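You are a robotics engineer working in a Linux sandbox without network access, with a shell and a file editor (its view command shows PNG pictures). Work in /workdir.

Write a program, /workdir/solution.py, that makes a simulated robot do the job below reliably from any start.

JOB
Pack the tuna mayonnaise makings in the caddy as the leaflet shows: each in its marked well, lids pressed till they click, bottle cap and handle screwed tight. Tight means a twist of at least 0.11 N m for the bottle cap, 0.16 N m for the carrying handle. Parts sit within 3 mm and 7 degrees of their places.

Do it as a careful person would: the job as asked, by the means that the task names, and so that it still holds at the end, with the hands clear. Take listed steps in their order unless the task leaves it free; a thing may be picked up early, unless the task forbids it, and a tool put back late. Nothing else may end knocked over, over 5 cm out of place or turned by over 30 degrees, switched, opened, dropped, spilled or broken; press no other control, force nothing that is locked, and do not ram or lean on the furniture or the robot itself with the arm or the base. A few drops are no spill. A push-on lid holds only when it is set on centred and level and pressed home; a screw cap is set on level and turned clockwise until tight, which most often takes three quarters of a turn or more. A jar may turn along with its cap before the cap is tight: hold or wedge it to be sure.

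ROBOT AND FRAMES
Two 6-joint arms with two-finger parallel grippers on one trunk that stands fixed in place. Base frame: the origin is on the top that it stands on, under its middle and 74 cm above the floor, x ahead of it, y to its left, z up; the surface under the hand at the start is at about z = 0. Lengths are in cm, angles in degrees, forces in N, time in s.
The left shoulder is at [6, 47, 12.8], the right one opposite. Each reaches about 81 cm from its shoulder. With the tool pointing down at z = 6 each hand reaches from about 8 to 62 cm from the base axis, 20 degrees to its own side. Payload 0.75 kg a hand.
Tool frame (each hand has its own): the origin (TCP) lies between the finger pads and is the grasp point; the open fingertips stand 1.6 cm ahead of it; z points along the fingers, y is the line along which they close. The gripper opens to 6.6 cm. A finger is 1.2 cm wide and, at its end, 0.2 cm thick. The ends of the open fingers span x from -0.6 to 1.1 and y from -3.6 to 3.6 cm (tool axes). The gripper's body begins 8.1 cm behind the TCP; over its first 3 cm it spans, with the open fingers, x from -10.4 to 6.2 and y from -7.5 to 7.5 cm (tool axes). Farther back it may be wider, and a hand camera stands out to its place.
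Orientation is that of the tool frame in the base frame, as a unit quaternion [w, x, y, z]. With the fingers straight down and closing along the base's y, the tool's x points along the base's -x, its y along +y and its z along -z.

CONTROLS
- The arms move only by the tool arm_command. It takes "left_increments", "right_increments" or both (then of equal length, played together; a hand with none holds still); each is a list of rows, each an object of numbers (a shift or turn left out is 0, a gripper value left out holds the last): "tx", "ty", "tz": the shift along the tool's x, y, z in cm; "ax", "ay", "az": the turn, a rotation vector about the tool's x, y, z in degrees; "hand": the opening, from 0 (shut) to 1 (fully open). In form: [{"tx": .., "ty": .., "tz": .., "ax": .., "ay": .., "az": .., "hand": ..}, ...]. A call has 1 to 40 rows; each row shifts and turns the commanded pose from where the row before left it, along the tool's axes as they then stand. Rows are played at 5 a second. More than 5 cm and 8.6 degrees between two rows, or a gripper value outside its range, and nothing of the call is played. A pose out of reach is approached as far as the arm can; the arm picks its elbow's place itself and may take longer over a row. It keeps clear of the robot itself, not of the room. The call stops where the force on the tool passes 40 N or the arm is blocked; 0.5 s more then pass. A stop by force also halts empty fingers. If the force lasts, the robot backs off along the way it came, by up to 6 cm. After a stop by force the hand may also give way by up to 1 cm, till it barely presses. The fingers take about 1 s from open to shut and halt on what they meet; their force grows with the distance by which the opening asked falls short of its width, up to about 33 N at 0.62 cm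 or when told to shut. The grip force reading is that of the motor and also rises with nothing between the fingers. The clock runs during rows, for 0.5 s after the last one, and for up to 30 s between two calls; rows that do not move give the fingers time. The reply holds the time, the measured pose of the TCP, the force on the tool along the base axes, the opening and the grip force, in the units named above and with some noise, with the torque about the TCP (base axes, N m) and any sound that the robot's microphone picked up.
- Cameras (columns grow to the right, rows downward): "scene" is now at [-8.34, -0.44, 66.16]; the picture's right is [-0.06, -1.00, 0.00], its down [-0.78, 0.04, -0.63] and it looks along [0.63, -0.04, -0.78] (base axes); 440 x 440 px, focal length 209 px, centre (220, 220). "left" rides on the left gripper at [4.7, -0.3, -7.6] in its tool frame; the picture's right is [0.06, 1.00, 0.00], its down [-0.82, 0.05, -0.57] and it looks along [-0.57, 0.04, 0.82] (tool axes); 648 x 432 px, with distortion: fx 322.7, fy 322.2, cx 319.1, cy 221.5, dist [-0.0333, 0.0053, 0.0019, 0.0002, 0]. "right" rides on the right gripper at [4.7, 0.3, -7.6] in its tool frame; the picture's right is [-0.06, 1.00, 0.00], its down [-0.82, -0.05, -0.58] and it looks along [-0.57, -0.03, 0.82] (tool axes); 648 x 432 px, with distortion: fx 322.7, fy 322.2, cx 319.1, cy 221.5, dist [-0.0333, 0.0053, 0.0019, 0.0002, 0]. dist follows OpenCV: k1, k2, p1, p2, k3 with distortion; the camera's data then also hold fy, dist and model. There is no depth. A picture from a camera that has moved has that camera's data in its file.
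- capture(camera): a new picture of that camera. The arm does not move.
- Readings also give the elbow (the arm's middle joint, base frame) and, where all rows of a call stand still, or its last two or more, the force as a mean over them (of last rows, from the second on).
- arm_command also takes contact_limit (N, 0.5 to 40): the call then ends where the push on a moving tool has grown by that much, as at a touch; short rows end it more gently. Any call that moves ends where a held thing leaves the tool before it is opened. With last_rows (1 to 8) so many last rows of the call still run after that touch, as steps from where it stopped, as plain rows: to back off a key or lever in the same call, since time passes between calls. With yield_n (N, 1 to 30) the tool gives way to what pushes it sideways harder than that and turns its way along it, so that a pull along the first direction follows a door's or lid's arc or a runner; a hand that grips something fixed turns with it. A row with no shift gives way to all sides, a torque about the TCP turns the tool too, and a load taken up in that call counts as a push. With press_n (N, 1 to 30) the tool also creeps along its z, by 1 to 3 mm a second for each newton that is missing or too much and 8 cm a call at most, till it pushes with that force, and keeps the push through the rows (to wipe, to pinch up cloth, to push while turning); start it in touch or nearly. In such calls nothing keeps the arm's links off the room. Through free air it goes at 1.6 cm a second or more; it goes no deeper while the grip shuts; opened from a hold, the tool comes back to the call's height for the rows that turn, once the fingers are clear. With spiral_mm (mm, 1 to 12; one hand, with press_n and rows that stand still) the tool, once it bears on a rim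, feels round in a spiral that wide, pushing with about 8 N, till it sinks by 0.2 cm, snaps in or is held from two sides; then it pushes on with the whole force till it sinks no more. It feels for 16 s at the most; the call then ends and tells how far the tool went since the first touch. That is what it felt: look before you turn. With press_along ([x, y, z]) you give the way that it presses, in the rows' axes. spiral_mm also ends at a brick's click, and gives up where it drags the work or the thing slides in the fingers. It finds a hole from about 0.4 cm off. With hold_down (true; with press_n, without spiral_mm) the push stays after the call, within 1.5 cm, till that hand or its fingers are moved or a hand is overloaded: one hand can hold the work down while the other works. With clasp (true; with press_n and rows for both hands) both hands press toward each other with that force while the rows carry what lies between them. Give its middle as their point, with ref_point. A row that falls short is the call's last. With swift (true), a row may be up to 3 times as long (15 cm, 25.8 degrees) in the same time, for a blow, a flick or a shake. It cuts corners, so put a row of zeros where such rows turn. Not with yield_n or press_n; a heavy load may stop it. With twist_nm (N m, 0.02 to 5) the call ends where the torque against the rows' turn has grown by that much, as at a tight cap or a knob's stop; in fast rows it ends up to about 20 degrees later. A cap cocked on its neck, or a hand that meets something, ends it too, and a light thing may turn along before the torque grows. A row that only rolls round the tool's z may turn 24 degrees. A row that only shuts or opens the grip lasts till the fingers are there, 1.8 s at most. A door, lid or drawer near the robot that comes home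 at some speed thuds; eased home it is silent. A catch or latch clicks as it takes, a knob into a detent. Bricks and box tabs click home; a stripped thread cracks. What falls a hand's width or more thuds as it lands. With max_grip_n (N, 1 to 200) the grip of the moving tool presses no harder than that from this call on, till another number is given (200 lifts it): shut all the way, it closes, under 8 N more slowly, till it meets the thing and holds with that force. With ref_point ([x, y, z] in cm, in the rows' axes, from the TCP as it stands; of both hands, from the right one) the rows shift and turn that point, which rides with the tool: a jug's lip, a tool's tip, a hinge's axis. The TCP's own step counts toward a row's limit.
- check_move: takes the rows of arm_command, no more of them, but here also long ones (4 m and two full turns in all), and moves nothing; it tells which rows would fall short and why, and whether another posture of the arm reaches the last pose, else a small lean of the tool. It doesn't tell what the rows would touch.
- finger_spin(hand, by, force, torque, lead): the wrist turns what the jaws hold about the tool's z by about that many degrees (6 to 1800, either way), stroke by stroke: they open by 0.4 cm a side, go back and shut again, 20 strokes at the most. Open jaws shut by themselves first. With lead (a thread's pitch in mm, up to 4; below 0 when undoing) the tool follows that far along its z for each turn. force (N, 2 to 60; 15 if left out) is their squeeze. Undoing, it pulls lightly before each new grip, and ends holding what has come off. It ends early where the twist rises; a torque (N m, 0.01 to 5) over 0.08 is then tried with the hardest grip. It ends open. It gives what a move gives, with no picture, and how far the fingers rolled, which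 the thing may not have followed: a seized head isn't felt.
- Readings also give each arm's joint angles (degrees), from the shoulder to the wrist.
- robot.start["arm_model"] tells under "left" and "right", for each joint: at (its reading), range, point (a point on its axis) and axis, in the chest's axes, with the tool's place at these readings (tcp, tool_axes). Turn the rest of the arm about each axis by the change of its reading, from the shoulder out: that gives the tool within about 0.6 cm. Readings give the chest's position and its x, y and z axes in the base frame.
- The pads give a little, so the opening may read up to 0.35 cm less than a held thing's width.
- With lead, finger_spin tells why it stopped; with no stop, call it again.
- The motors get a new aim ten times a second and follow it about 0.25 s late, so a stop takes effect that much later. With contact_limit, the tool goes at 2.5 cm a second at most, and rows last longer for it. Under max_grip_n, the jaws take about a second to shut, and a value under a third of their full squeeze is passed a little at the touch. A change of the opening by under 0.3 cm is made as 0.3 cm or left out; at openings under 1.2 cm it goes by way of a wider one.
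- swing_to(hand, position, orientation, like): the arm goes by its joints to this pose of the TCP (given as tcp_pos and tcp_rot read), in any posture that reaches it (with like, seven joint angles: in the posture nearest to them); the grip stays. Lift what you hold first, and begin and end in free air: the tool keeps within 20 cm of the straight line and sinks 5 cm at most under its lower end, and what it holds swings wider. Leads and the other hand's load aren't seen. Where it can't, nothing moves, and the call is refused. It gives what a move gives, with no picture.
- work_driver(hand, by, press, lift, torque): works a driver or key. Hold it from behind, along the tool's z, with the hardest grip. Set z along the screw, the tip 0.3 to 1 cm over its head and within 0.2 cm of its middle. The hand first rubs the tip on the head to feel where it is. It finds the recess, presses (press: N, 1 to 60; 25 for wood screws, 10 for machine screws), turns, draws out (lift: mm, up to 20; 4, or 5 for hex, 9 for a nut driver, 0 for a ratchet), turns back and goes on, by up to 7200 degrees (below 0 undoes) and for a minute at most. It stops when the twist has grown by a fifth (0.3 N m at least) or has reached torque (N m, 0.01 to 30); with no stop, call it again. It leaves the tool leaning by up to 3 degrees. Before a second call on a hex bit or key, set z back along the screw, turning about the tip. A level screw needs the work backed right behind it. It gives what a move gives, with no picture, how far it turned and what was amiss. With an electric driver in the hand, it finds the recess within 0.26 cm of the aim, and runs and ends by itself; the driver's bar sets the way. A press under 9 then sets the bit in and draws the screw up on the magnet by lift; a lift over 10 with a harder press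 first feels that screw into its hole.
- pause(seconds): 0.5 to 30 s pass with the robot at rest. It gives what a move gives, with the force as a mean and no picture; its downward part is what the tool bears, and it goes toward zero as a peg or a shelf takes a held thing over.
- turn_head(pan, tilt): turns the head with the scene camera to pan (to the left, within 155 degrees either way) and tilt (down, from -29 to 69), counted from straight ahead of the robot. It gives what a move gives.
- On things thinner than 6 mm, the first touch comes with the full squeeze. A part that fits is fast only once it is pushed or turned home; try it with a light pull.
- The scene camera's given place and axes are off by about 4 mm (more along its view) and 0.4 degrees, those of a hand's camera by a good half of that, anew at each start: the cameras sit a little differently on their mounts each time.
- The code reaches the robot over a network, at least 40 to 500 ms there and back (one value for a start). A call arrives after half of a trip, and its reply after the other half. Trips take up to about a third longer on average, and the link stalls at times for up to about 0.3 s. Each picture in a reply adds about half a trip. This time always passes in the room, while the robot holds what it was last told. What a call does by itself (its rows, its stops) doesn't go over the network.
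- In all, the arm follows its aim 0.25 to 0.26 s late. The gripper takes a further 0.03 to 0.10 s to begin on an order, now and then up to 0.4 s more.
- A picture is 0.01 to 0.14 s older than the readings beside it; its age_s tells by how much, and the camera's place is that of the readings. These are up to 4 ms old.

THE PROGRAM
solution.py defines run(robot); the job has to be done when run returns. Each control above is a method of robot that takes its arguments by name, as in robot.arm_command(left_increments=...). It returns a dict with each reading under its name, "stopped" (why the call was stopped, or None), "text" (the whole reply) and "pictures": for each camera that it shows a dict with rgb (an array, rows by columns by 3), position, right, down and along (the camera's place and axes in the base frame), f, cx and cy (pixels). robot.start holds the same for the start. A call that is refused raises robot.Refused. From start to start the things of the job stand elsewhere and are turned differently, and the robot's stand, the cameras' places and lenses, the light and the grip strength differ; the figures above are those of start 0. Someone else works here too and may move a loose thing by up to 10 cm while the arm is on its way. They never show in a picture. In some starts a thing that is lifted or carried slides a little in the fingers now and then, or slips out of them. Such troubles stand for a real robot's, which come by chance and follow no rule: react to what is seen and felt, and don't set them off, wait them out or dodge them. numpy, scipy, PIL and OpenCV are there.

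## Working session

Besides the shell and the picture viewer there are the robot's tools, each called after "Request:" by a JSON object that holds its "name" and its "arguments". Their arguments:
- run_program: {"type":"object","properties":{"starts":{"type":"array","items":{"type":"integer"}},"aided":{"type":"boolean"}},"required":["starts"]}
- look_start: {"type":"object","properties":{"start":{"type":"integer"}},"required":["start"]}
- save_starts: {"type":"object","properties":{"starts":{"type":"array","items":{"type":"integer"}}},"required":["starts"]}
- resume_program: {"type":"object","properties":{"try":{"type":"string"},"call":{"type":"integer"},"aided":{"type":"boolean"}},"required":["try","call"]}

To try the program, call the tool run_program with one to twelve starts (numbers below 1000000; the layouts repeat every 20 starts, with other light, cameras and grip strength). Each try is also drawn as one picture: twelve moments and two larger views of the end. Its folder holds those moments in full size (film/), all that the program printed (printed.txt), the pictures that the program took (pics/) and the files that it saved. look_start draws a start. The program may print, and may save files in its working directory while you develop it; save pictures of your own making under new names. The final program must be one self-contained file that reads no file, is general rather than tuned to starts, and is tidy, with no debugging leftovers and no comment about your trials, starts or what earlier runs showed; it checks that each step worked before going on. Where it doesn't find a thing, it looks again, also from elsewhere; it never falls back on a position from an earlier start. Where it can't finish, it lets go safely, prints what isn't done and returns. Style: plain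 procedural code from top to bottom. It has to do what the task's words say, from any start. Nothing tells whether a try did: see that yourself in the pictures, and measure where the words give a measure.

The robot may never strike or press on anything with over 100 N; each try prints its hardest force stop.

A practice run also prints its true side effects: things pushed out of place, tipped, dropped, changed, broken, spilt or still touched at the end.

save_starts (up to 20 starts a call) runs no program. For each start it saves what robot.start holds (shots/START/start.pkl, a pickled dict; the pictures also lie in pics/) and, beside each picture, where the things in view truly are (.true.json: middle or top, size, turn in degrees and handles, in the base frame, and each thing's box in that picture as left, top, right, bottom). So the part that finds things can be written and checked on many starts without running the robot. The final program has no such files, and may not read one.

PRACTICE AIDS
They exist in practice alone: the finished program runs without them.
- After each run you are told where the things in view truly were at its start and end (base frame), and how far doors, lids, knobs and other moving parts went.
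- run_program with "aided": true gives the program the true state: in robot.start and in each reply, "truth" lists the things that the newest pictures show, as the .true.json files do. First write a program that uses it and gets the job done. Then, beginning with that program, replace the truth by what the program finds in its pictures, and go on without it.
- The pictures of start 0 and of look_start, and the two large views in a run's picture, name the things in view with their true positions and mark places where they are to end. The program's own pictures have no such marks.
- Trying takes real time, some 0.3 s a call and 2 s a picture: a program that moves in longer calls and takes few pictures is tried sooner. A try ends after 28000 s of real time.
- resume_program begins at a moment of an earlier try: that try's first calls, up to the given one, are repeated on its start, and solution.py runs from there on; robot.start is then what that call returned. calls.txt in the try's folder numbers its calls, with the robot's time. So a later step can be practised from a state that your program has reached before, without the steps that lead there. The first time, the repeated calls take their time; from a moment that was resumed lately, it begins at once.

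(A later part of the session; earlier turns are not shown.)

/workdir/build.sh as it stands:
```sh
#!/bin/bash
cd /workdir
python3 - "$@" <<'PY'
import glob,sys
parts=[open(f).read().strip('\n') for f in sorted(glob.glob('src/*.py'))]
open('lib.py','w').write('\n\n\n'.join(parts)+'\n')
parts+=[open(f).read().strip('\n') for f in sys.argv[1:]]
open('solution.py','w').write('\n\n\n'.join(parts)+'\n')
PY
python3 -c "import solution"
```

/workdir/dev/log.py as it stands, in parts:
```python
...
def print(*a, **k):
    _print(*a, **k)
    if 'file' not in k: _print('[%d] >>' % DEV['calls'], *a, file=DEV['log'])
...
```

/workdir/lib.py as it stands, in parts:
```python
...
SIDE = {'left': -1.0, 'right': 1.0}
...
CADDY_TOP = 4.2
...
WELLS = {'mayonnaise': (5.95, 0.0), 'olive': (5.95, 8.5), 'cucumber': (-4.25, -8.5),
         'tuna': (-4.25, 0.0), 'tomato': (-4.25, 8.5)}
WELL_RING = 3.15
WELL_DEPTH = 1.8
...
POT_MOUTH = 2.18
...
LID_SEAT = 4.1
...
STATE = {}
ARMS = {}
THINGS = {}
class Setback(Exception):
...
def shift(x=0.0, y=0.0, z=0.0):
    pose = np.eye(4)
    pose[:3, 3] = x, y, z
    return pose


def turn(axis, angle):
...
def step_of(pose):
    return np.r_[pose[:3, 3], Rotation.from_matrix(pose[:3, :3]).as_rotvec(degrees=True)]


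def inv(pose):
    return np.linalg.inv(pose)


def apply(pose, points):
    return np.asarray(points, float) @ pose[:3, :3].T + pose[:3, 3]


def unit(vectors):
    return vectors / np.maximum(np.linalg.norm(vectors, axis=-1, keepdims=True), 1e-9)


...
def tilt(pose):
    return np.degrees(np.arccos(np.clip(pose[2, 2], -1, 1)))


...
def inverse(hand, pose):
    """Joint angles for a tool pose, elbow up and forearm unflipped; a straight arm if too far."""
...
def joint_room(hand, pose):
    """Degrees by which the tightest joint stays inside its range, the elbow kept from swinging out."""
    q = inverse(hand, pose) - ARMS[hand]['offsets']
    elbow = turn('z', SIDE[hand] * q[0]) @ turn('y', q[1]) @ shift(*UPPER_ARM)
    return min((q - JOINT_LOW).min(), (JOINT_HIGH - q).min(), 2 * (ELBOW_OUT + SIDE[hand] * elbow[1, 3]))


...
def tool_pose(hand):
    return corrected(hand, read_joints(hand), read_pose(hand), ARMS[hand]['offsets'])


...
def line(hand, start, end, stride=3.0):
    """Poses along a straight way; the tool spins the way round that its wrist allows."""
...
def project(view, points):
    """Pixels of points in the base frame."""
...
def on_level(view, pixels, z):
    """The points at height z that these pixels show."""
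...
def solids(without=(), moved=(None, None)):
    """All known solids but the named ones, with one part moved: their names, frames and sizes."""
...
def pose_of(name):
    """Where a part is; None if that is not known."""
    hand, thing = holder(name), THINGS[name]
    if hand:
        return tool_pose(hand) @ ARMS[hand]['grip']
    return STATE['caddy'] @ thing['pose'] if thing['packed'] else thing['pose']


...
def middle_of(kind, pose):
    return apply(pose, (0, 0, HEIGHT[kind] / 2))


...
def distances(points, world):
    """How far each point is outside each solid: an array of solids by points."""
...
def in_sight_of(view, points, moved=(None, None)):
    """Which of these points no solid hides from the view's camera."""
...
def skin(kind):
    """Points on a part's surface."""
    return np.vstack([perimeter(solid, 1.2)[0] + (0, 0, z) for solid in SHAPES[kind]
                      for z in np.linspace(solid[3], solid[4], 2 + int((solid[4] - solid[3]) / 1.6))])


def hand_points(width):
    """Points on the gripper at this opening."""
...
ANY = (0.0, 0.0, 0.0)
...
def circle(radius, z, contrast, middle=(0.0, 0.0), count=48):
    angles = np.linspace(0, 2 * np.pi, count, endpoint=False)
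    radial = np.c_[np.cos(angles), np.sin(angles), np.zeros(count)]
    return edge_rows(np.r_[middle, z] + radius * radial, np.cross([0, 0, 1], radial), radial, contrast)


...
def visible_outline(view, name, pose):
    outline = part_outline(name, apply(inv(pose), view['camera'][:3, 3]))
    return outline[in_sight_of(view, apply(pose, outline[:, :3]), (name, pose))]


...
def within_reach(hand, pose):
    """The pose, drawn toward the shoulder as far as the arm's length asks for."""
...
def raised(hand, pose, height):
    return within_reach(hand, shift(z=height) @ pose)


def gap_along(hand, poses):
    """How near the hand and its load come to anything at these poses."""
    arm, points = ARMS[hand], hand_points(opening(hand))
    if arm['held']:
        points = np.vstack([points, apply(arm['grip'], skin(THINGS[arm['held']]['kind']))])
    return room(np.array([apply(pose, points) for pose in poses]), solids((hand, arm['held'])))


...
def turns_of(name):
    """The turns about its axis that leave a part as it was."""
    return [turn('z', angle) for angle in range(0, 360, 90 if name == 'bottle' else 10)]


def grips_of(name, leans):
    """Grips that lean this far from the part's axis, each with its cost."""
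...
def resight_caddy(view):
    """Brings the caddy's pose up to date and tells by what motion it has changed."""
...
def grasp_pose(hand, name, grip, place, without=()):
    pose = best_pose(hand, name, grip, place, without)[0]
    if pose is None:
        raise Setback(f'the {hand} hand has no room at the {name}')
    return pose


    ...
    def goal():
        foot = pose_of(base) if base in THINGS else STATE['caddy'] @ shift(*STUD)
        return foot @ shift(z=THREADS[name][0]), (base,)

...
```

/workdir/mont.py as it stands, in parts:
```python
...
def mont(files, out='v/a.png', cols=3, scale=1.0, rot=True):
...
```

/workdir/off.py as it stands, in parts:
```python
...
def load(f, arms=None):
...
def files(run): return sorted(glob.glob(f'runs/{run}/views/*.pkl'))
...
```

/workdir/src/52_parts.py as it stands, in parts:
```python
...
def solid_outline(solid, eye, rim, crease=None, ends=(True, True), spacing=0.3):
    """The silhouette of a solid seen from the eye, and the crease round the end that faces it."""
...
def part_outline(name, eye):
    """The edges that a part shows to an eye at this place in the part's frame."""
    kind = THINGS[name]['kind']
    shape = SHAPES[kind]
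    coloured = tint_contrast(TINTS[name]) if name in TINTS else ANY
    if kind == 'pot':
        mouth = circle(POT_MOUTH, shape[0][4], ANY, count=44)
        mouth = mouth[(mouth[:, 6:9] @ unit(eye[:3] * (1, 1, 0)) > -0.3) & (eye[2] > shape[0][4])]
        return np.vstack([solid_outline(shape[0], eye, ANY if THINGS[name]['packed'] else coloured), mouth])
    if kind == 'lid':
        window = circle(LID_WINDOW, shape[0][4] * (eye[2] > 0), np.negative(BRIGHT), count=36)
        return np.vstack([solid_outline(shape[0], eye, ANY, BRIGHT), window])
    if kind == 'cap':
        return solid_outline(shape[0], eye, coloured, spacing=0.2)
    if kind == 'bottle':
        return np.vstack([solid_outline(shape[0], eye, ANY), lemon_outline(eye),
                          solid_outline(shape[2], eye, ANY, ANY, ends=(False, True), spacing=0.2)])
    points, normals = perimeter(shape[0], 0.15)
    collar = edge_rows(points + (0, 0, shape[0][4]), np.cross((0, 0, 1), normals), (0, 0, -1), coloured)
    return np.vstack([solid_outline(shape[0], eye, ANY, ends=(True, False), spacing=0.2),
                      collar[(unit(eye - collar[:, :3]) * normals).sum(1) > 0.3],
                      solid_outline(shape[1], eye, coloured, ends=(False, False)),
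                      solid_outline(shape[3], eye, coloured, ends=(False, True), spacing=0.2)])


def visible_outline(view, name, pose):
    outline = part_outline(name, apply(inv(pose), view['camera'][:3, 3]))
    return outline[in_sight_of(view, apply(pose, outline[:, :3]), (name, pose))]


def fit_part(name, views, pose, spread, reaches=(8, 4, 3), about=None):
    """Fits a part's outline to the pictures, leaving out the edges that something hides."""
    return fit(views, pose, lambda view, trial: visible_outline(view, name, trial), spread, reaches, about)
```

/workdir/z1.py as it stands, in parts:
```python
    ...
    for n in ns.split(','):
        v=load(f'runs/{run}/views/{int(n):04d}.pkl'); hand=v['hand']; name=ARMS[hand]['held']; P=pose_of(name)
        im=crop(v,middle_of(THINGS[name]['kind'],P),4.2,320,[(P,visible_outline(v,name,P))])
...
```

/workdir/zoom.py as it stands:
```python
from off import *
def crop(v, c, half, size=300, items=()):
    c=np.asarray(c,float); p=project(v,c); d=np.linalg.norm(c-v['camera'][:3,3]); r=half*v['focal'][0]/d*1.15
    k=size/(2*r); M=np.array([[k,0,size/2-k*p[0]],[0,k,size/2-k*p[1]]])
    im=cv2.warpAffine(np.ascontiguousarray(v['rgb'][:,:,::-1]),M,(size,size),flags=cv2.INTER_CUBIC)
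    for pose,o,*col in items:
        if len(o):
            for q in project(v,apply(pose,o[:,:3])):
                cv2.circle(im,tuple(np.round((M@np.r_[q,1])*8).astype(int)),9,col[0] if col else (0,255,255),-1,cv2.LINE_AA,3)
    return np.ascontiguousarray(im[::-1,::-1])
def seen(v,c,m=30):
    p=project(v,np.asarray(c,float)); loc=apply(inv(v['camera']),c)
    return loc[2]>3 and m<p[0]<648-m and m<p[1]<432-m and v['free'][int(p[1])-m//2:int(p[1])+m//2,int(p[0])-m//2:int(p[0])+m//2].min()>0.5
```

View /workdir/v/a.png

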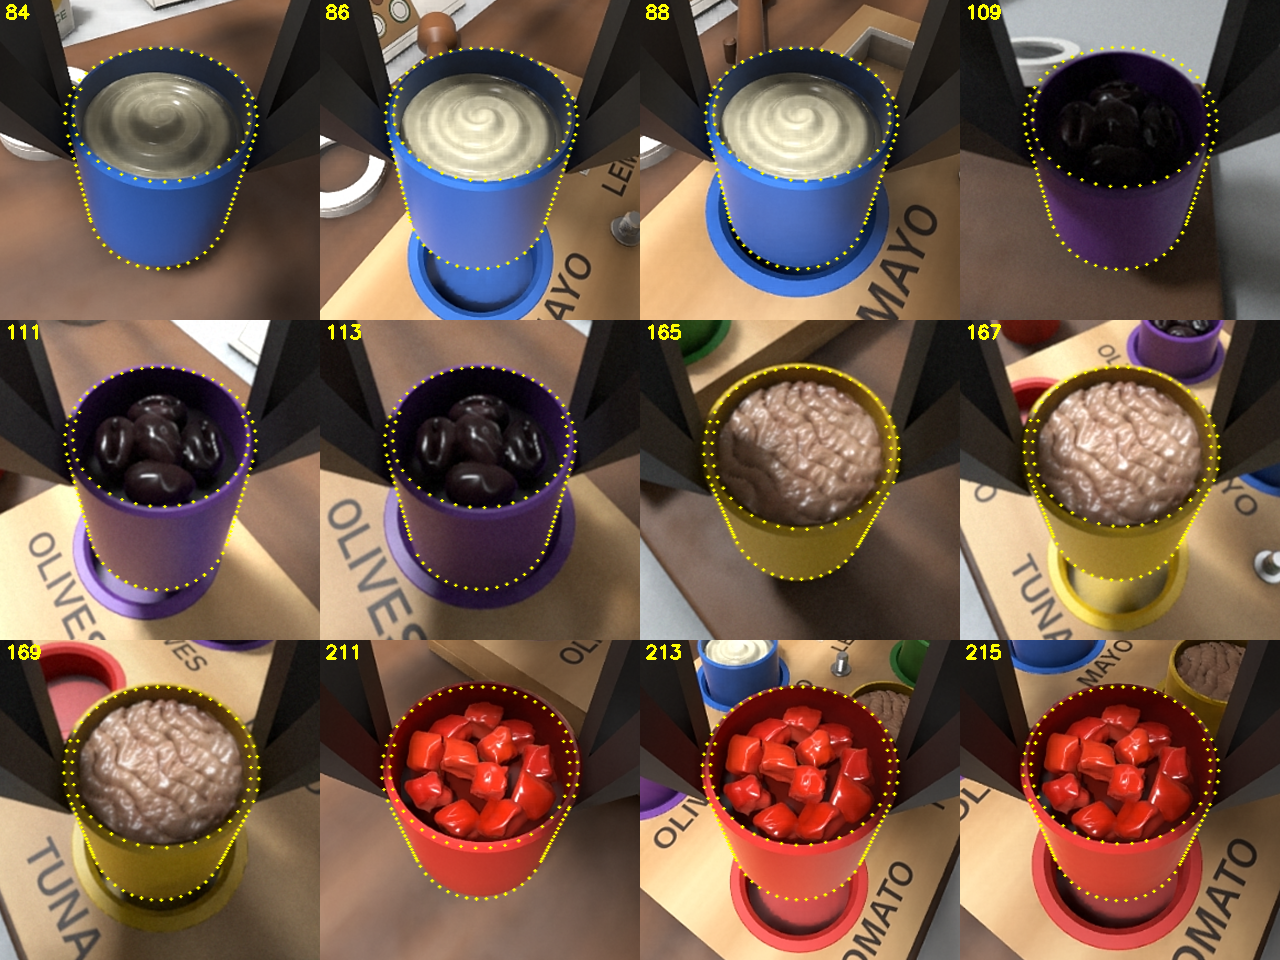

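```bash
cd /workdir && sed -n 230,275p runs/021_start7/log.txt | cut -c1-170; grep -n "look\|LOSE\|released\|Setback" runs/021_start3/log.txt | cut -c1-150 | sed -n 1,60p; cat > z2.py <<'EOF'
from zoom import *
import sys
ims=[]
for spec in sys.argv[1:]:
    run,n,name=spec.split(':')
    v=load(f'runs/{run}/views/{int(n):04d}.pkl'); P=pose_of(name); k=THINGS[name]['kind']
    im=crop(v,middle_of(k,P),8 if k=='handle' else 4.2,320,[(P,visible_outline(v,name,P))])
    cv2.putText(im,n,(5,18),0,.6,(0,255,255),2); ims.append(im)
mont(ims,cols=4)
EOF
```

```text
[492] caddy 135/0.85/0.00 [ 0.19 -0.02  0.07  0.03  0.01 -0.07]
[492] look 46/0.82/0.82 cap true [37.8, -11.6, 10.5] t0 | err [ 0.12  0.01 -0.05] tilt 0.0
[492] released beside 0.11 above -0.07 lean 0.0
[492] >>     screwed cap 723.1999999999999 0.11412597156224462 -0.06912315474975905 0.019136759097243945
[492] == screw_on handle stud cpu 51 t 857
[492] -- restage handle
[492] pick right handle lean 90
[495] look 69/0.63/0.62 handle true [47.2, -11.9, 2.5] t86 | err [0.06 0.06 0.13] tilt 86.5
[500] look 75/0.62/0.52 handle true [47.2, -11.9, 2.5] t86 | err [0.05 0.08 0.06] tilt 86.6
[505] closed 1.51 q [ 37.9  42.7  60.5   1.5  77.7 -93.7]
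[507] grip 70/0.77/0.00 handle true [47.0, -11.9, 5.1] t86 | err [ 0.03 -0.03  0.06] tilt 86.8
[509] grip 72/0.78/0.00 handle true [15.1, 7.0, 3.7] t86 | err [-0.14 -0.18  0.19] tilt 86.4
[513] look 88/0.66/0.66 handle true [14.9, 7.0, 1.3] t86 | err [-0.14 -0.02  0.22] tilt 85.5
[513] pick left handle lean 90
[517] look 89/0.98/0.98 handle true [14.9, 7.0, 1.3] t86 | err [0.05 0.17 0.07] tilt 86.9
[522] look 78/0.85/0.85 handle true [14.9, 7.0, 1.3] t86 | err [0.04 0.11 0.04] tilt 87.7
[527] closed 1.55 q [ 76.4  19.2 105.4   4.8  51.7 -13.3]
[529] grip 41/0.91/0.00 handle true [14.8, 7.1, 4.3] t86 | err [-0.01  0.17  0.13] tilt 88.2
[529] -- hand_over handle
[533] grip 29/0.64/0.00 handle true [14.5, 0.2, 9.6] t2 | err [-0.06  0.27 -0.11] tilt 0.2
[542] closed 3.04 q [78.1 25.  68.1  4.4 89.  -4.3]
[548] grip 52/0.66/0.00 handle true [22.1, -21.5, 10.8] t1 | err [ 0.22 -0.16 -0.18] tilt 1.9
[550] grip 53/0.67/0.00 handle true [32.3, -7.5, 16.0] t0 | err [-0.01 -0.06 -0.14] tilt 1.0
[550] caddy 80/0.57/0.00 [ 0.18 -0.1  -0.05 -0.   -0.01 -0.16]
[552] grip 71/0.90/0.00 handle true [33.0, -7.1, 13.5] t1 | err [ 0.05 -0.08 -0.19] tilt 0.4
[565] lower 0.3 lag 0.30 [0.28 0.25]
[566] press 5  [3.5, 5.2, 7.0] [ 0.91 -4.35 14.  ]
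[567] press 5 {'spiral_mm': 3} [-2.3, -5.0, 2.3] [ 0.7  -4.62 13.82]
[567] >> Setback: the handle does not sit on the stud.
[567] -- regroup
[571] grip 51/0.65/0.00 handle true [32.7, -7.1, 16.5] t1 | err [ 0.01 -0.09 -0.18] tilt 1.5
[571] caddy 77/0.55/0.00 [ 0.18 -0.11 -0.05 -0.01 -0.01 -0.21]
[573] grip 71/0.90/0.00 handle true [32.9, -7.0, 12.2] t0 | err [ 0.02 -0.06 -0.21] tilt 0.8
[579] lower 0.3 lag 0.28 [0.1  0.28]
[580] press 5  [-2.4, -2.4, 5.0] [ 0.8  -4.39 13.8 ]
[581] STOP arm_command stopped in row 8 (right hand): it sank and bears again, or is held from two sides; the commanded pose is now the measured one
[581] press 5 {'spiral_mm': 3} [2.8, 3.2, 5.6] [ 0.63 -4.69 13.12]
[583] roll 159 False [-0.04, -0.25, 0.13] [ 0.79 -4.22 13.14]
[589] roll 298 False [0.03, 0.12, 0.16] [ 1.05 -3.89 13.02]
[602] roll 298 False [0.09, 0.01, 0.09] [ 0.91 -4.43 12.9 ]
[609] roll 299 False [0.09, 0.1, 0.06] [ 0.9  -4.34 12.77]
[617] roll 298 False [0.04, 0.03, 0.12] [ 0.87 -4.36 12.54]
[622] roll 84 True [-0.18, 0.2, -0.29] [ 0.85 -4.33 12.59]
[628] roll 3 True [-0.11, 0.08, -0.3] [ 0.98 -4.31 12.55]
[631] caddy 86/0.71/0.00 [ 0.2  -0.17  0.05  0.01  0.01 -0.28]
[631] LOSE 59/0.66/0.21 handle true [32.7, -7.4, 10.9] t0 | err [ 0.08 -0.03  0.05] tilt 0.0
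31:[66] look 93/0.89/0.89 mayonnaise true [48.9, 31.2, 3.6] t0 | err [-0.3   0.24 -0.15] tilt 0.2
32:[71] look 95/0.91/0.91 mayonnaise true [48.9, 31.2, 3.6] t0 | err [-0.28  0.22 -0.17] tilt 0.4
41:[92] >> Setback: the mayonnaise does not enter its well.
48:[111] >> Setback: the mayonnaise does not enter its well.
55:[131] >> Setback: the mayonnaise does not enter its well.
64:[145] look 56/0.73/0.73 mayonnaise true [37.8, -3.1, 4.8] t0 | err [0.01 0.19 0.08] tilt 0.7
65:[145] released beside 0.12 above 0.10 lean 0.7
68:[149] look 65/0.62/0.62 olive true [32.5, -39.5, 3.6] t0 | err [-0.26 -0.12 -0.23] tilt 0.2
69:[152] look 85/0.82/0.82 olive true [32.5, -39.5, 3.6] t0 | err [-0.33 -0.09 -0.06] tilt 0.7
78:[172] look 45/0.62/0.62 olive true [37.7, 5.4, 4.8] t0 | err [ 0.35  0.23 -0.35] tilt 1.8
79:[172] released beside 0.43 above -0.31 lean 1.8
82:[176] look 79/0.76/0.76 cucumber true [37.5, 33.7, 3.6] t0 | err [-0.2   0.13 -0.24] tilt 0.4
83:[181] look 75/0.72/0.72 cucumber true [37.5, 33.7, 3.6] t0 | err [-0.15  0.07 -0.18] tilt 0.8
93:[203] look 50/0.68/0.68 cucumber true [27.5, -11.6, 4.8] t0 | err [ 0.14 -0.11 -0.27] tilt 0.3
94:[203] released beside 0.20 above -0.30 lean 0.3
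97:[207] look 73/0.74/0.74 tuna true [28.0, -21.3, 3.6] t0 | err [-0.11 -0.05 -0.28] tilt 0.3
98:[211] look 79/0.75/0.75 tuna true [28.0, -21.3, 3.6] t0 | err [-0.12 -0.07 -0.13] tilt 0.5
108:[229] look 40/0.49/0.49 tuna true [27.6, -3.0, 4.8] t0 | err [-0.37 -0.58  0.75] tilt 3.3
109:[229] released beside 0.73 above 0.72 lean 3.3
110:[229] >> Setback: the tuna does not stand in its well.
113:[235] look 52/0.63/0.63 tuna true [27.6, -3.0, 4.8] t0 | err [-0.29 -0.53  0.93] tilt 3.9
114:[238] look 43/0.52/0.52 tuna true [27.6, -3.0, 4.8] t0 | err [-0.3 -0.5  0.6] tilt 5.7
124:[258] look 51/0.62/0.62 tuna true [27.2, -3.4, 5.5] t22 | err [-0.33 -0.43 -0.05] tilt 1.3
125:[258] released beside 1.05 above 0.62 lean 1.2
126:[258] >> Setback: the tuna does not stand in its well.
129:[264] look 45/0.54/0.54 tuna true [27.2, -3.4, 5.5] t22 | err [-0.42 -0.46 -0.02] tilt 1.3
130:[267] look 40/0.47/0.47 tuna true [27.2, -3.4, 5.5] t22 | err [-0.47 -0.31  0.06] tilt 6.9
140:[288] look 40/0.54/0.54 tuna true [27.6, -3.0, 4.8] t0 | err [-0.06  0.13  0.02] tilt 2.4
141:[288] released beside 0.18 above -0.02 lean 2.3
144:[292] look 69/0.74/0.74 tomato true [32.0, 16.0, 3.6] t0 | err [-0.12  0.09 -0.4 ] tilt 0.3
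145:[295] look 72/0.69/0.69 tomato true [32.0, 16.0, 3.6] t0 | err [-0.17  0.07 -0.22] tilt 0.3
155:[316] look 47/0.59/0.59 tomato true [27.6, 5.4, 4.8] t0 | err [-0.1   0.05 -0.11] tilt 0.8
156:[316] released beside 0.09 above -0.15 lean 0.8
159:[319] look 108/0.99/0.99 lid 4 true [34.9, 23.7, 1.8] t0 | err [-0.16  0.08 -0.13] tilt 2.3
160:[322] look 107/0.94/0.94 lid 4 true [34.9, 23.7, 1.8] t0 | err [-0.25  0.12 -0.18] tilt 0.4
169:[339] look 98/0.85/0.85 lid 4 true [37.8, 5.5, 7.1] t0 | err [-0.04  0.15  0.05] tilt 0.1
170:[339] released beside 0.11 above 0.02 lean 0.1
177:[353] look 104/0.95/0.95 lid 3 true [33.7, -30.8, 1.8] t0 | err [-0.14 -0.12 -0.04] tilt 1.3
178:[358] look 98/0.85/0.85 lid 3 true [33.7, -30.8, 1.8] t0 | err [-0.17 -0.08 -0.04] tilt 0.4
187:[380] look 105/0.91/0.91 lid 3 true [27.5, -11.6, 7.1] t0 | err [0.   0.   0.03] tilt 0.2
188:[380] released beside 0.07 above 0.02 lean 0.2
195:[391] look 100/0.88/0.88 lid 1 true [42.3, -37.4, 1.8] t0 | err [-0.22 -0.15 -0.04] tilt 0.3
196:[395] look 105/0.92/0.92 lid 1 true [42.3, -37.4, 1.8] t0 | err [-0.24 -0.11 -0.  ] tilt 0.1
205:[421] look 101/0.87/0.87 lid 1 true [27.6, 5.5, 7.1] t0 | err [0.12 0.04 0.12] tilt 0.4
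206:[421] released beside 0.05 above 0.07 lean 0.4
212:[431] look 100/0.88/0.88 lid 2 true [40.0, -22.0, 1.8] t0 | err [-0.07 -0.08 -0.08] tilt 0.7
213:[434] look 104/0.91/0.91 lid 2 true [40.0, -22.0, 1.8] t0 | err [-0.08 -0.08 -0.05] tilt 0.1
222:[459] look 100/0.88/0.88 lid 2 true [37.8, -3.0, 7.1] t0 | err [ 0.01 -0.06  0.03] tilt 0.7
223:[459] released beside 0.07 above 0.02 lean 0.7
229:[465] >> Setback: no hand can get at the lid 5.
232:[468] >> Setback: no hand can get at the lid 5.
235:[471] >> Setback: no hand can get at the lid 5.
238:[472] >> Setback: no hand can get at the lid 5.
241:[473] >> Setback: no hand can get at the lid 5.
244:[474] >> Setback: no hand can get at the lid 5.
```

```bash
cd /workdir && python3 z2.py 021_start7:94:mayonnaise 021_start7:125:olive 021_start3:172:olive 021_start3:229:tuna 021_start3:235:tuna 021_start3:258:tuna 021_start3:288:tuna 021_start7:631:handle
```

```text
(no output)
```

View /workdir/v/a.png

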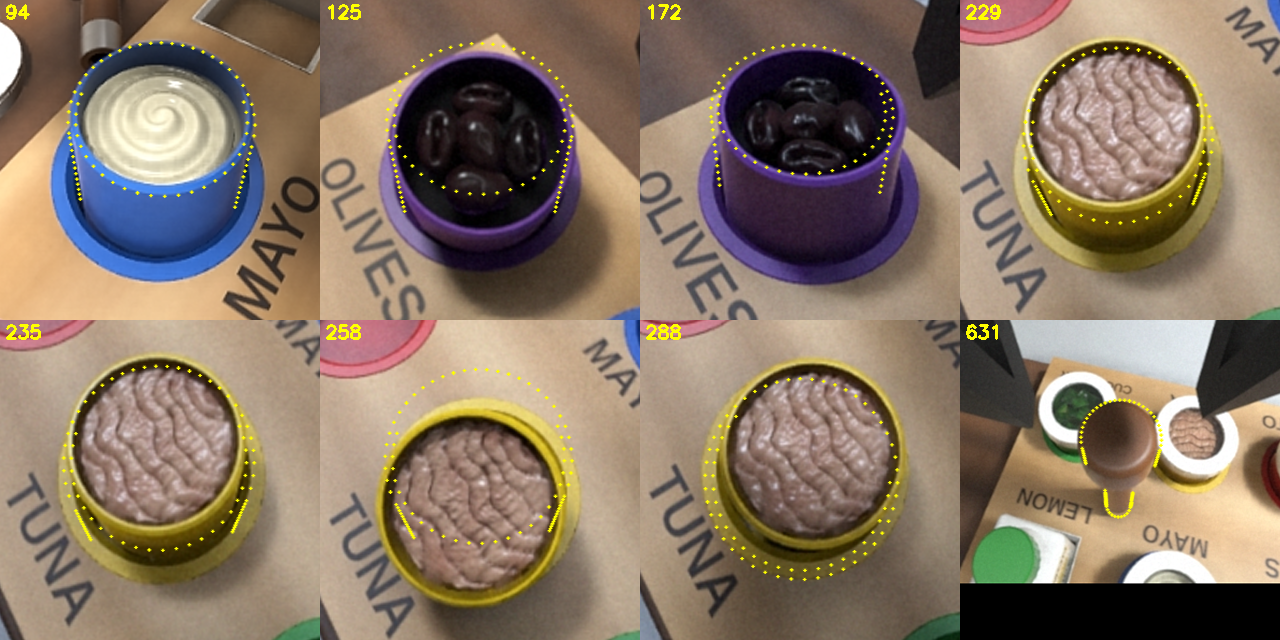

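```bash
cd /workdir && python3 - <<'EOF'
import re
s=open('src/52_parts.py').read()
old=s[s.index("    if kind == 'pot':\n        mouth"):s.index("    if kind == 'lid':")]
new='''    if kind == 'pot':
        close = np.linalg.norm(eye - (0, 0, shape[0][4])) < 17
        mouth = circle(POT_MOUTH, shape[0][4], ANY, count=44)
        mouth = mouth[((mouth[:, 6:9] @ unit(eye * (1, 1, 0)) > -0.3) | close) & (eye[2] > shape[0][4])]
        return np.vstack([solid_outline(shape[0], eye, coloured, ANY if close else None), mouth])
'''
s=s.replace(old,new)
old=s[s.index("def visible_outline"):s.index("def fit_part")]
new='''def visible_outline(view, name, pose):
    """The part's edges that nothing hides, less those that have a well of their own colour behind them."""
    outline = part_outline(name, apply(inv(pose), view['camera'][:3, 3]))
    points = apply(pose, outline[:, :3])
    keep = in_sight_of(view, points, (name, pose))
    if name in WELLS:
        behind = apply(inv(STATE['caddy']), on_level(view, project(view, points), CADDY_TOP))
        keep &= (np.linalg.norm(behind[:, :2] - WELLS[name], axis=1) > WELL_RING + 0.25) | ~outline[:, 9:].any(1)
    return outline[keep]


'''
s=s.replace(old,new)
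s=s.replace('''    """Fits a part's outline to the pictures, leaving out the edges that something hides."""\n''','')
open('src/52_parts.py','w').write(s)
EOF
./build.sh dev/log.py; cat > ev4.py <<'EOF'
from zoom import *
import sys
def true_frame(v):
    return STATE['caddy'] @ inv(STATE['true_caddy'])
ims=[]
for spec in sys.argv[1:]:
    run,ns=spec.split(':')
    for n in ns.split(','):
        v=load(f'runs/{run}/views/{int(n):04d}.pkl')
        resight_caddy(v)
        name=min(WELLS,key=lambda k: np.linalg.norm(apply(STATE['caddy'],(*WELLS[k],0))[:2]-v['tool'][:2,3]))
        t=[t for t in v['truth'] if name in t['name']][0]
        seat=STATE['caddy']@shift(*WELLS[name],-WELL_DEPTH); about=seat@shift(z=2.4)
        c=apply(true_frame(v),t['centre'])
        kept=fit_part(name,[v],seat,(0.1,0.1,0.04,0.3,0.3,0),(5,3,3),about)
        alts=[fit_part(name,[v],seat@shift(z=0.6+2.4)@turn('z',a)@shift(0.5)@turn('y',20)@shift(z=-2.4),(0.3,0.3,0.2,4,4,0),(9,5,3),about) for a in range(0,360,45)]
        alts+=[fit_part(name,[v],seat@shift(z=1.8),(0.4,0.4,0.2,1,1,0),(12,6,3),about)]
        alt=max(alts,key=lambda r:r['agree'])
        print(run[-1],n,name[:4],'t%d'%t['tilt'],'kept %d/%.2f'%(kept['agree'],kept['share']),middle_of('pot',kept['pose'])-c,'| alt %d/%.2f'%(alt['agree'],alt['share']),middle_of('pot',alt['pose'])-c,'%.0f'%tilt(alt['pose']))
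        best=max(kept,alt,key=lambda r:r['agree'])
        ims.append(crop(v,middle_of('pot',seat)+(0,0,1),4.0,260,[(best['pose'],visible_outline(v,name,best['pose']))]))
mont(ims,cols=5)
EOF
OMP_NUM_THREADS=1 python3 ev4.py 021_start7:94,125,149,197,225 021_start3:145,172,203,229,235,238,258,264,288,316
```

```text
7 94 mayo t0 kept 55/0.60 [-0.02  0.04  0.01] | alt 21/0.26 [-0.14  0.64  0.64] 21
7 125 oliv t17 kept 35/0.39 [ 0.15  0.34 -0.62] | alt 31/0.38 [-0.04 -0.08  0.01] 19
7 149 cucu t0 kept 39/0.41 [-0.05  0.03  0.01] | alt 32/0.32 [ 0.11 -0.13  0.3 ] 25
7 197 tuna t0 kept 29/0.43 [-0.23 -0.03 -0.01] | alt 21/0.24 [-0.67  0.2   0.58] 19
7 225 toma t0 kept 41/0.51 [-0.12  0.06  0.02] | alt 26/0.44 [-0.33  0.45  0.37] 23
3 145 mayo t0 kept 49/0.55 [0.   0.1  0.02] | alt 19/0.20 [0.05 0.47 0.46] 22
3 172 oliv t0 kept 55/0.59 [-0.02  0.06  0.03] | alt 35/0.38 [ 0.36 -0.18  0.24] 28
3 203 cucu t0 kept 53/0.58 [-0.04  0.07  0.03] | alt 19/0.23 [-0.19  0.63  0.65] 22
3 229 tuna t0 kept 37/0.45 [-0.12 -0.05 -0.01] | alt 25/0.27 [-0.2   0.01  0.22] 30
3 235 tuna t0 kept 32/0.84 [-0.13 -0.07 -0.01] | alt 24/0.44 [-0.06 -0.45  0.71] 19
3 238 tuna t0 kept 35/0.43 [-0.11 -0.04 -0.01] | alt 19/0.21 [-0.54  0.49  0.67] 19
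3 258 tuna t22 kept 15/0.19 [ 0.33  0.41 -0.7 ] | alt 23/0.52 [-0.13 -0.05 -0.02] 20
3 264 tuna t22 kept 17/0.21 [ 0.33  0.4  -0.7 ] | alt 24/0.40 [ 0.14 -0.07 -0.13] 20
3 288 tuna t0 kept 32/0.65 [-0.03 -0.01  0.02] | alt 23/0.38 [-0.18 -0.13  0.38] 24
3 316 toma t0 kept 51/0.63 [-0.04  0.03  0.03] | alt 30/0.32 [-0.16  0.08  0.16] 32
```

View /workdir/v/a.png

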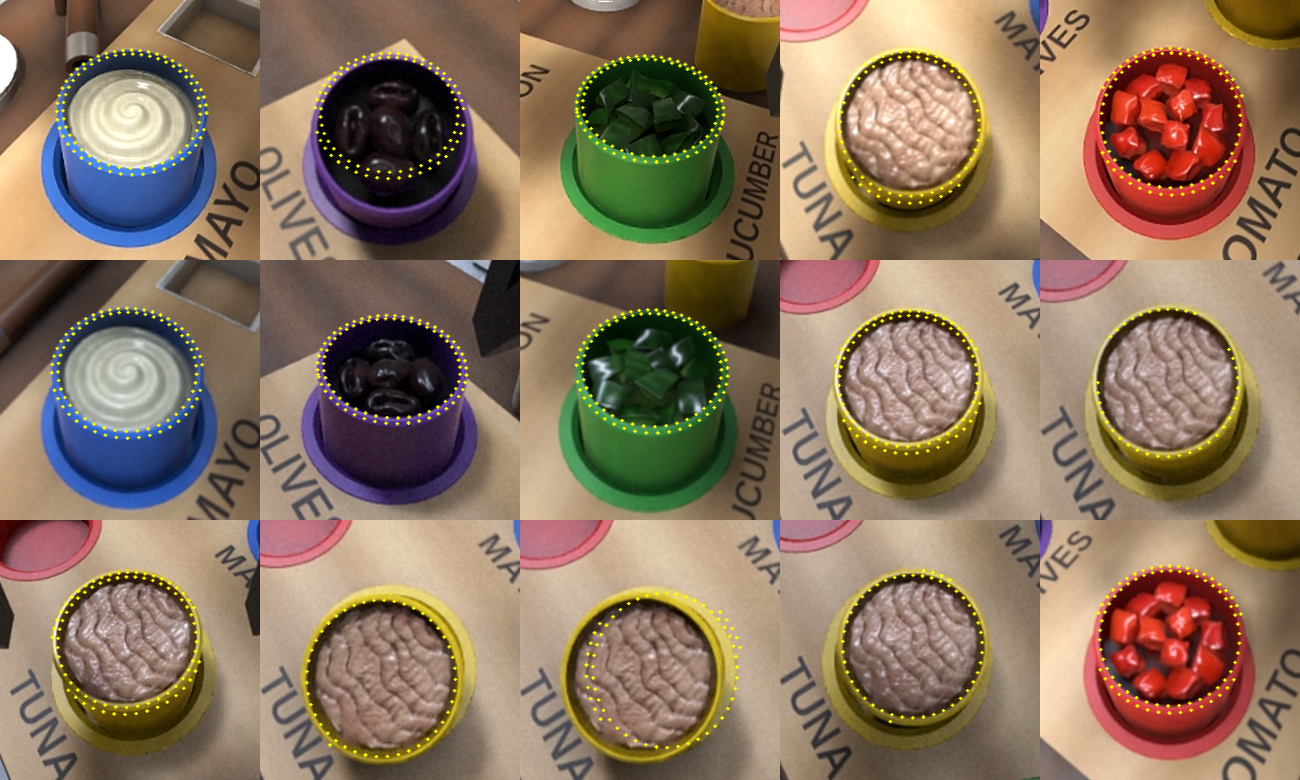

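```bash
cd /workdir && python3 - <<'EOF'
s=open('src/52_parts.py').read()
old=s[s.index("    if kind == 'pot':\n        close"):s.index("    if kind == 'lid':")]
new='''    if kind == 'pot':
        mouth = circle(POT_MOUTH, shape[0][4], ANY, count=44)
        mouth = mouth[(mouth[:, 6:9] @ unit(eye * (1, 1, 0)) > -0.3) & (eye[2] > shape[0][4])]
        return np.vstack([solid_outline(shape[0], eye, coloured), mouth])
'''
s=s.replace(old,new)
open('src/52_parts.py','w').write(s)
EOF
./build.sh dev/log.py; OMP_NUM_THREADS=1 python3 ev4.py 021_start7:94,125,149,197,225 021_start3:145,172,203,229,235,238,258,264,288,316
```

```text
7 94 mayo t0 kept 51/0.94 [-0.02  0.04  0.01] | alt 17/0.28 [0.22 0.02 0.33] 28
7 125 oliv t17 kept 26/0.50 [ 0.18  0.29 -0.62] | alt 25/0.53 [-0.03 -0.09 -0.03] 19
7 149 cucu t0 kept 35/0.64 [-0.04  0.06 -0.01] | alt 23/0.46 [-0.34  0.63  0.57] 22
7 197 tuna t0 kept 28/0.74 [-0.22 -0.05 -0.01] | alt 15/0.28 [-0.63  0.38  0.54] 22
7 225 toma t0 kept 31/0.67 [-0.11  0.07  0.01] | alt 12/0.21 [0.4  0.13 0.59] 20
3 145 mayo t0 kept 46/0.87 [0.   0.1  0.01] | alt 18/0.31 [0.02 0.36 0.3 ] 23
3 172 oliv t0 kept 35/0.62 [-0.02  0.07  0.01] | alt 27/0.53 [-0.35 -0.38  0.48] 21
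3 203 cucu t0 kept 32/0.60 [-0.04  0.07  0.01] | alt 14/0.23 [ 0.01 -0.1   0.33] 30
3 229 tuna t0 kept 34/0.72 [-0.12 -0.05 -0.01] | alt 14/0.27 [ 0.19 -0.37  0.57] 19
3 235 tuna t0 kept 32/0.84 [-0.13 -0.07 -0.01] | alt 15/0.32 [ 0.16 -0.31  0.63] 19
3 238 tuna t0 kept 32/0.67 [-0.1  -0.05 -0.01] | alt 12/0.20 [-0.19  0.52  0.56] 21
3 258 tuna t22 kept 9/0.20 [ 0.32  0.42 -0.7 ] | alt 22/0.85 [-0.08 -0.09  0.  ] 20
3 264 tuna t22 kept 12/0.27 [ 0.32  0.41 -0.7 ] | alt 16/0.59 [-0.06 -0.02 -0.07] 20
3 288 tuna t0 kept 25/0.96 [-0.03 -0.03  0.01] | alt 14/0.29 [-0.13  0.03  1.75] 0
3 316 toma t0 kept 32/0.67 [-0.05  0.03  0.01] | alt 12/0.24 [-0.59  0.06  0.52] 21
```

View /workdir/v/a.png

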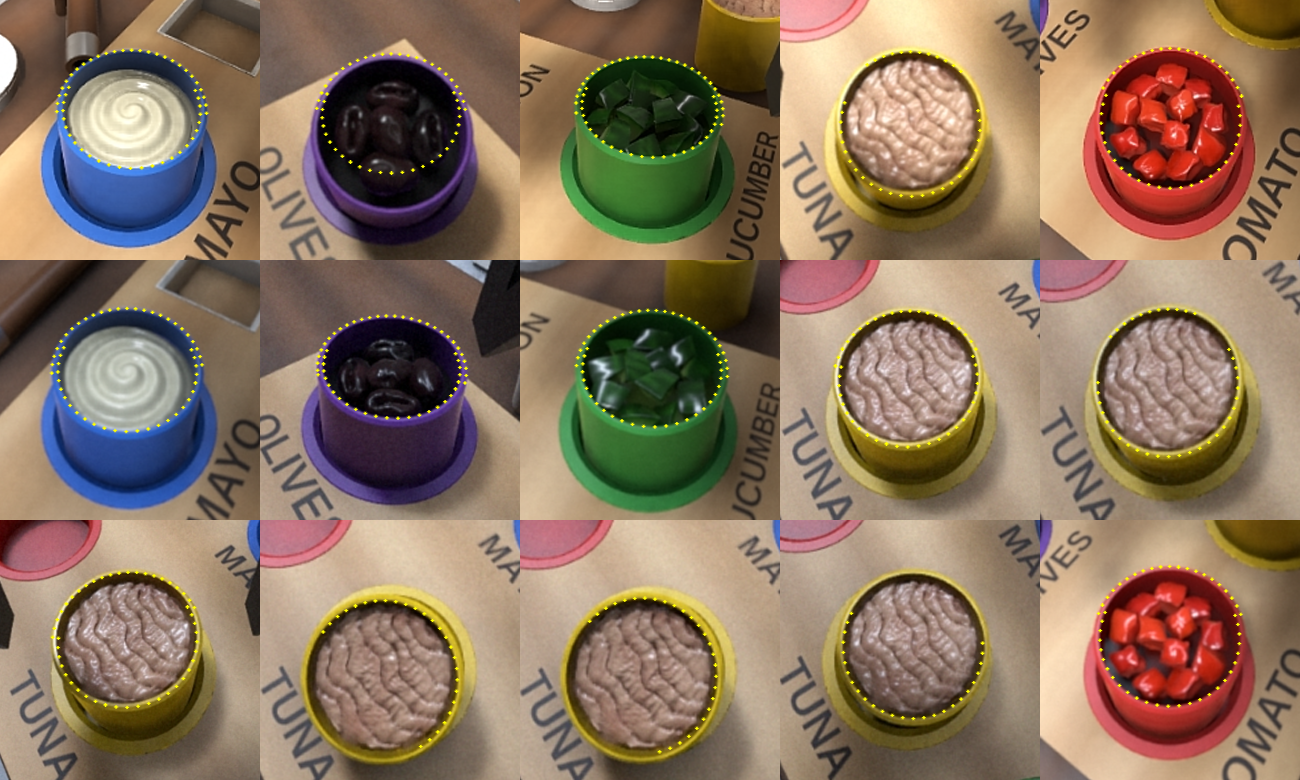

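```bash
cd /workdir && sed -n 224,232p runs/021_start3/log.txt | cut -c1-150; grep "lid 5" runs/021_start3/log.txt | head -3 | cut -c1-150; cat > d1.py <<'EOF'
from zoom import *
v=load('runs/021_start3/views/0459.pkl')
P=pose_of('lid 5'); print(step_of(P), tilt(P), step_of(STATE['table']))
print('lowest', apply(P,skin('lid'))[:,2].min())
for hand in SIDE:
  for grip,cost in grips_of('lid 5',(0,10,20,28,35,44)):
    out=[]
    pts=hand_points(6.6)
    for spin in turns_of('lid 5')[::2]:
        pose=P@spin@inv(grip)
        j=joint_room(hand,pose)
        if j<0 or pose[2,2]>-0.7: continue
        w=solids(('lid 5',*SIDE)); d=distances(apply(pose,pts),w).min(1); k=d.argmin()
        out.append('%d:%s%.2f'%(j,w[0][k][:3],d[k]))
    print(hand,'%.0f'%(180-tilt(grip)),' '.join(out))
ims=[]
for f in files('021_start3')[:34]:
    u=load(f,dict(ARMS))
    if u['hand'] and u['tag']!='cal' and seen(u,P[:3,3]):
        THINGS['lid 5']['pose']=P
        ims.append(crop(u,P[:3,3],7,400,[(P,visible_outline(u,'lid 5',P))]))
mont(ims[:3],cols=3)
v=load('runs/021_start7/views/0298.pkl')
hand='right'; arm=ARMS[hand]; goal=(pose_of('tomato')@shift(z=LID_SEAT),('tomato',))
tool=grasp_pose(hand,arm['held'],arm['grip'],*goal); goal=raised(hand,tool,5.2); start=tool_pose(hand)
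print(gap_along(hand,[start]),gap_along(hand,[goal]),inverse(hand,start),inverse(hand,goal))
lowest=max(start[2,3],goal[2,3])
for level in np.arange(lowest,38,3):
    up, over = (raised(hand, pose, level - pose[2, 3]) for pose in (start, goal))
    legs = [[within_reach(hand, pose) for pose in line(hand, a, b, step)] for a, b, step in ((start, up, 1.5), (up, over, 2.2), (over, goal, 1.5))]
    print(level,[round(gap_along(hand,l),2) for l in legs],min(joint_room(hand,p) for p in legs[1]),inverse(hand,up))
EOF
OMP_NUM_THREADS=1 python3 d1.py
```

```text
[463] press 10  [1.4, 0.5, 11.6] [6.16 0.22 5.03]
[464] heard: snap
[464] press 16  [-0.2, 1.0, 17.9] [6.19 0.22 4.98]
[465] == close_pot tuna cpu 43 t 806
[465] -- restage lid 5
[465] >> Setback: no hand can get at the lid 5.
[465] -- regroup
[468] -- restage lid 5
[468] >> Setback: no hand can get at the lid 5.
[62] identify lid 5 12 0.89 [53.19 24.17  0.73]
[62] survey lid 5 true [53.3, 23.0, 1.2] t14 | err [-0.05  0.25 -0.47] tilt 12.8
[465] -- restage lid 5
[53.06 24.16  0.14 -0.46 12.74  0.  ] 12.750488665448888 [32.03 -2.36 -0.   -0.    0.    0.74]
lowest -0.4615706804119514
left 0 14:lea-0.63 14:lea-2.29 14:lea-1.96 15:lea-2.15 15:lea-2.20 15:tab-0.40 15:lea-0.82 4:lea-1.17 7:lea-0.64 15:lea-2.12 15:lea-1.81 15:lea-2.06 15:lea-2.69 14:lea-0.67 14:lea-2.83 14:lea-3.00 14:lea-2.73
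left 10 23:lea-0.62 21:lea-1.45 19:lea-2.20 16:lea-2.08 12:lea-2.81 8:lea-1.75 4:lea-1.82 0:lea-2.43 1:lea-1.15 5:lea-2.90 9:lea-2.46 13:lea-2.38 17:lea-1.10 20:tab-0.46 22:lea-2.19 23:lea-2.71 24:lea-2.70
left 20 30:lea-0.62 27:lea-1.32 22:lea-2.13 16:lea-2.59 8:lea-2.95 1:lea-2.23 11:lea-1.84 18:tab-0.56 23:tab-0.54 28:lea-0.76 29:lea-0.79 31:lea-1.02
left 28 32:lea-0.61 30:lea-1.23 24:lea-1.53 16:lea-2.37 4:lea-2.95 9:lea-1.03 18:tab-0.61 25:tab-0.59 25:tab-0.49 27:boa-0.33 29:tab-0.06
left 35 32:lea-0.59 32:lea-1.11 25:lea-1.46 15:lea-2.23 6:tab-0.55 18:tab-0.64 23:tab-0.63 24:tab-0.53 26:tab-0.35 28:tab-0.11
left 44 32:lea-0.55 34:lea-1.13 25:lea-1.53 14:lea-2.32 21:tab-0.66 22:tab-0.57 24:tab-0.40 28:tab-0.16
right 0 
right 10 
right 20 
right 28 
right 35 
right 44 
1.2900505065917969 4.569934368133545 [ 14.95  49.35  48.67   5.27 106.13   4.85] [ 68.05  50.36  27.26  -0.25 102.17  -2.29]
13.750607347474922 [1.29, 1.3, 4.57] 2.4185006596557628 [ 14.95  49.31  32.82   5.96 121.95   6.55]
16.750607347474922 [1.31, 3.28, 4.57] -2.9255789251543263 [ 14.93  49.81  26.02   6.43 128.2    7.35]
19.750607347474922 [1.34, 6.01, 4.57] -6.1832491407799495 [ 14.88  46.94  25.56   6.72 131.52   7.79]
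22.750607347474922 [1.37, 8.91, 4.57] -9.593188403032428 [ 14.82  43.63  25.79   7.04 134.59   8.22]
25.750607347474922 [1.39, 12.06, 4.57] -12.794650625853478 [ 14.75  40.01  26.4    7.38 137.57   8.66]
28.750607347474922 [1.4, 13.13, 4.57] -16.980099655670813 [ 14.67  37.94  23.91   8.06 142.1    9.5 ]
31.750607347474922 [1.43, 12.82, 4.57] -20.535879929180766 [ 14.55  34.07  24.52   8.63 145.34  10.13]
34.750607347474926 [1.45, 12.71, 4.57] -24.525422756779193 [ 14.41  30.45  24.34   9.46 149.12  11.03]
37.750607347474926 [1.46, 12.62, 4.57] -28.439024531327078 [ 14.23  25.74  25.7   10.33 152.45  11.9 ]
```

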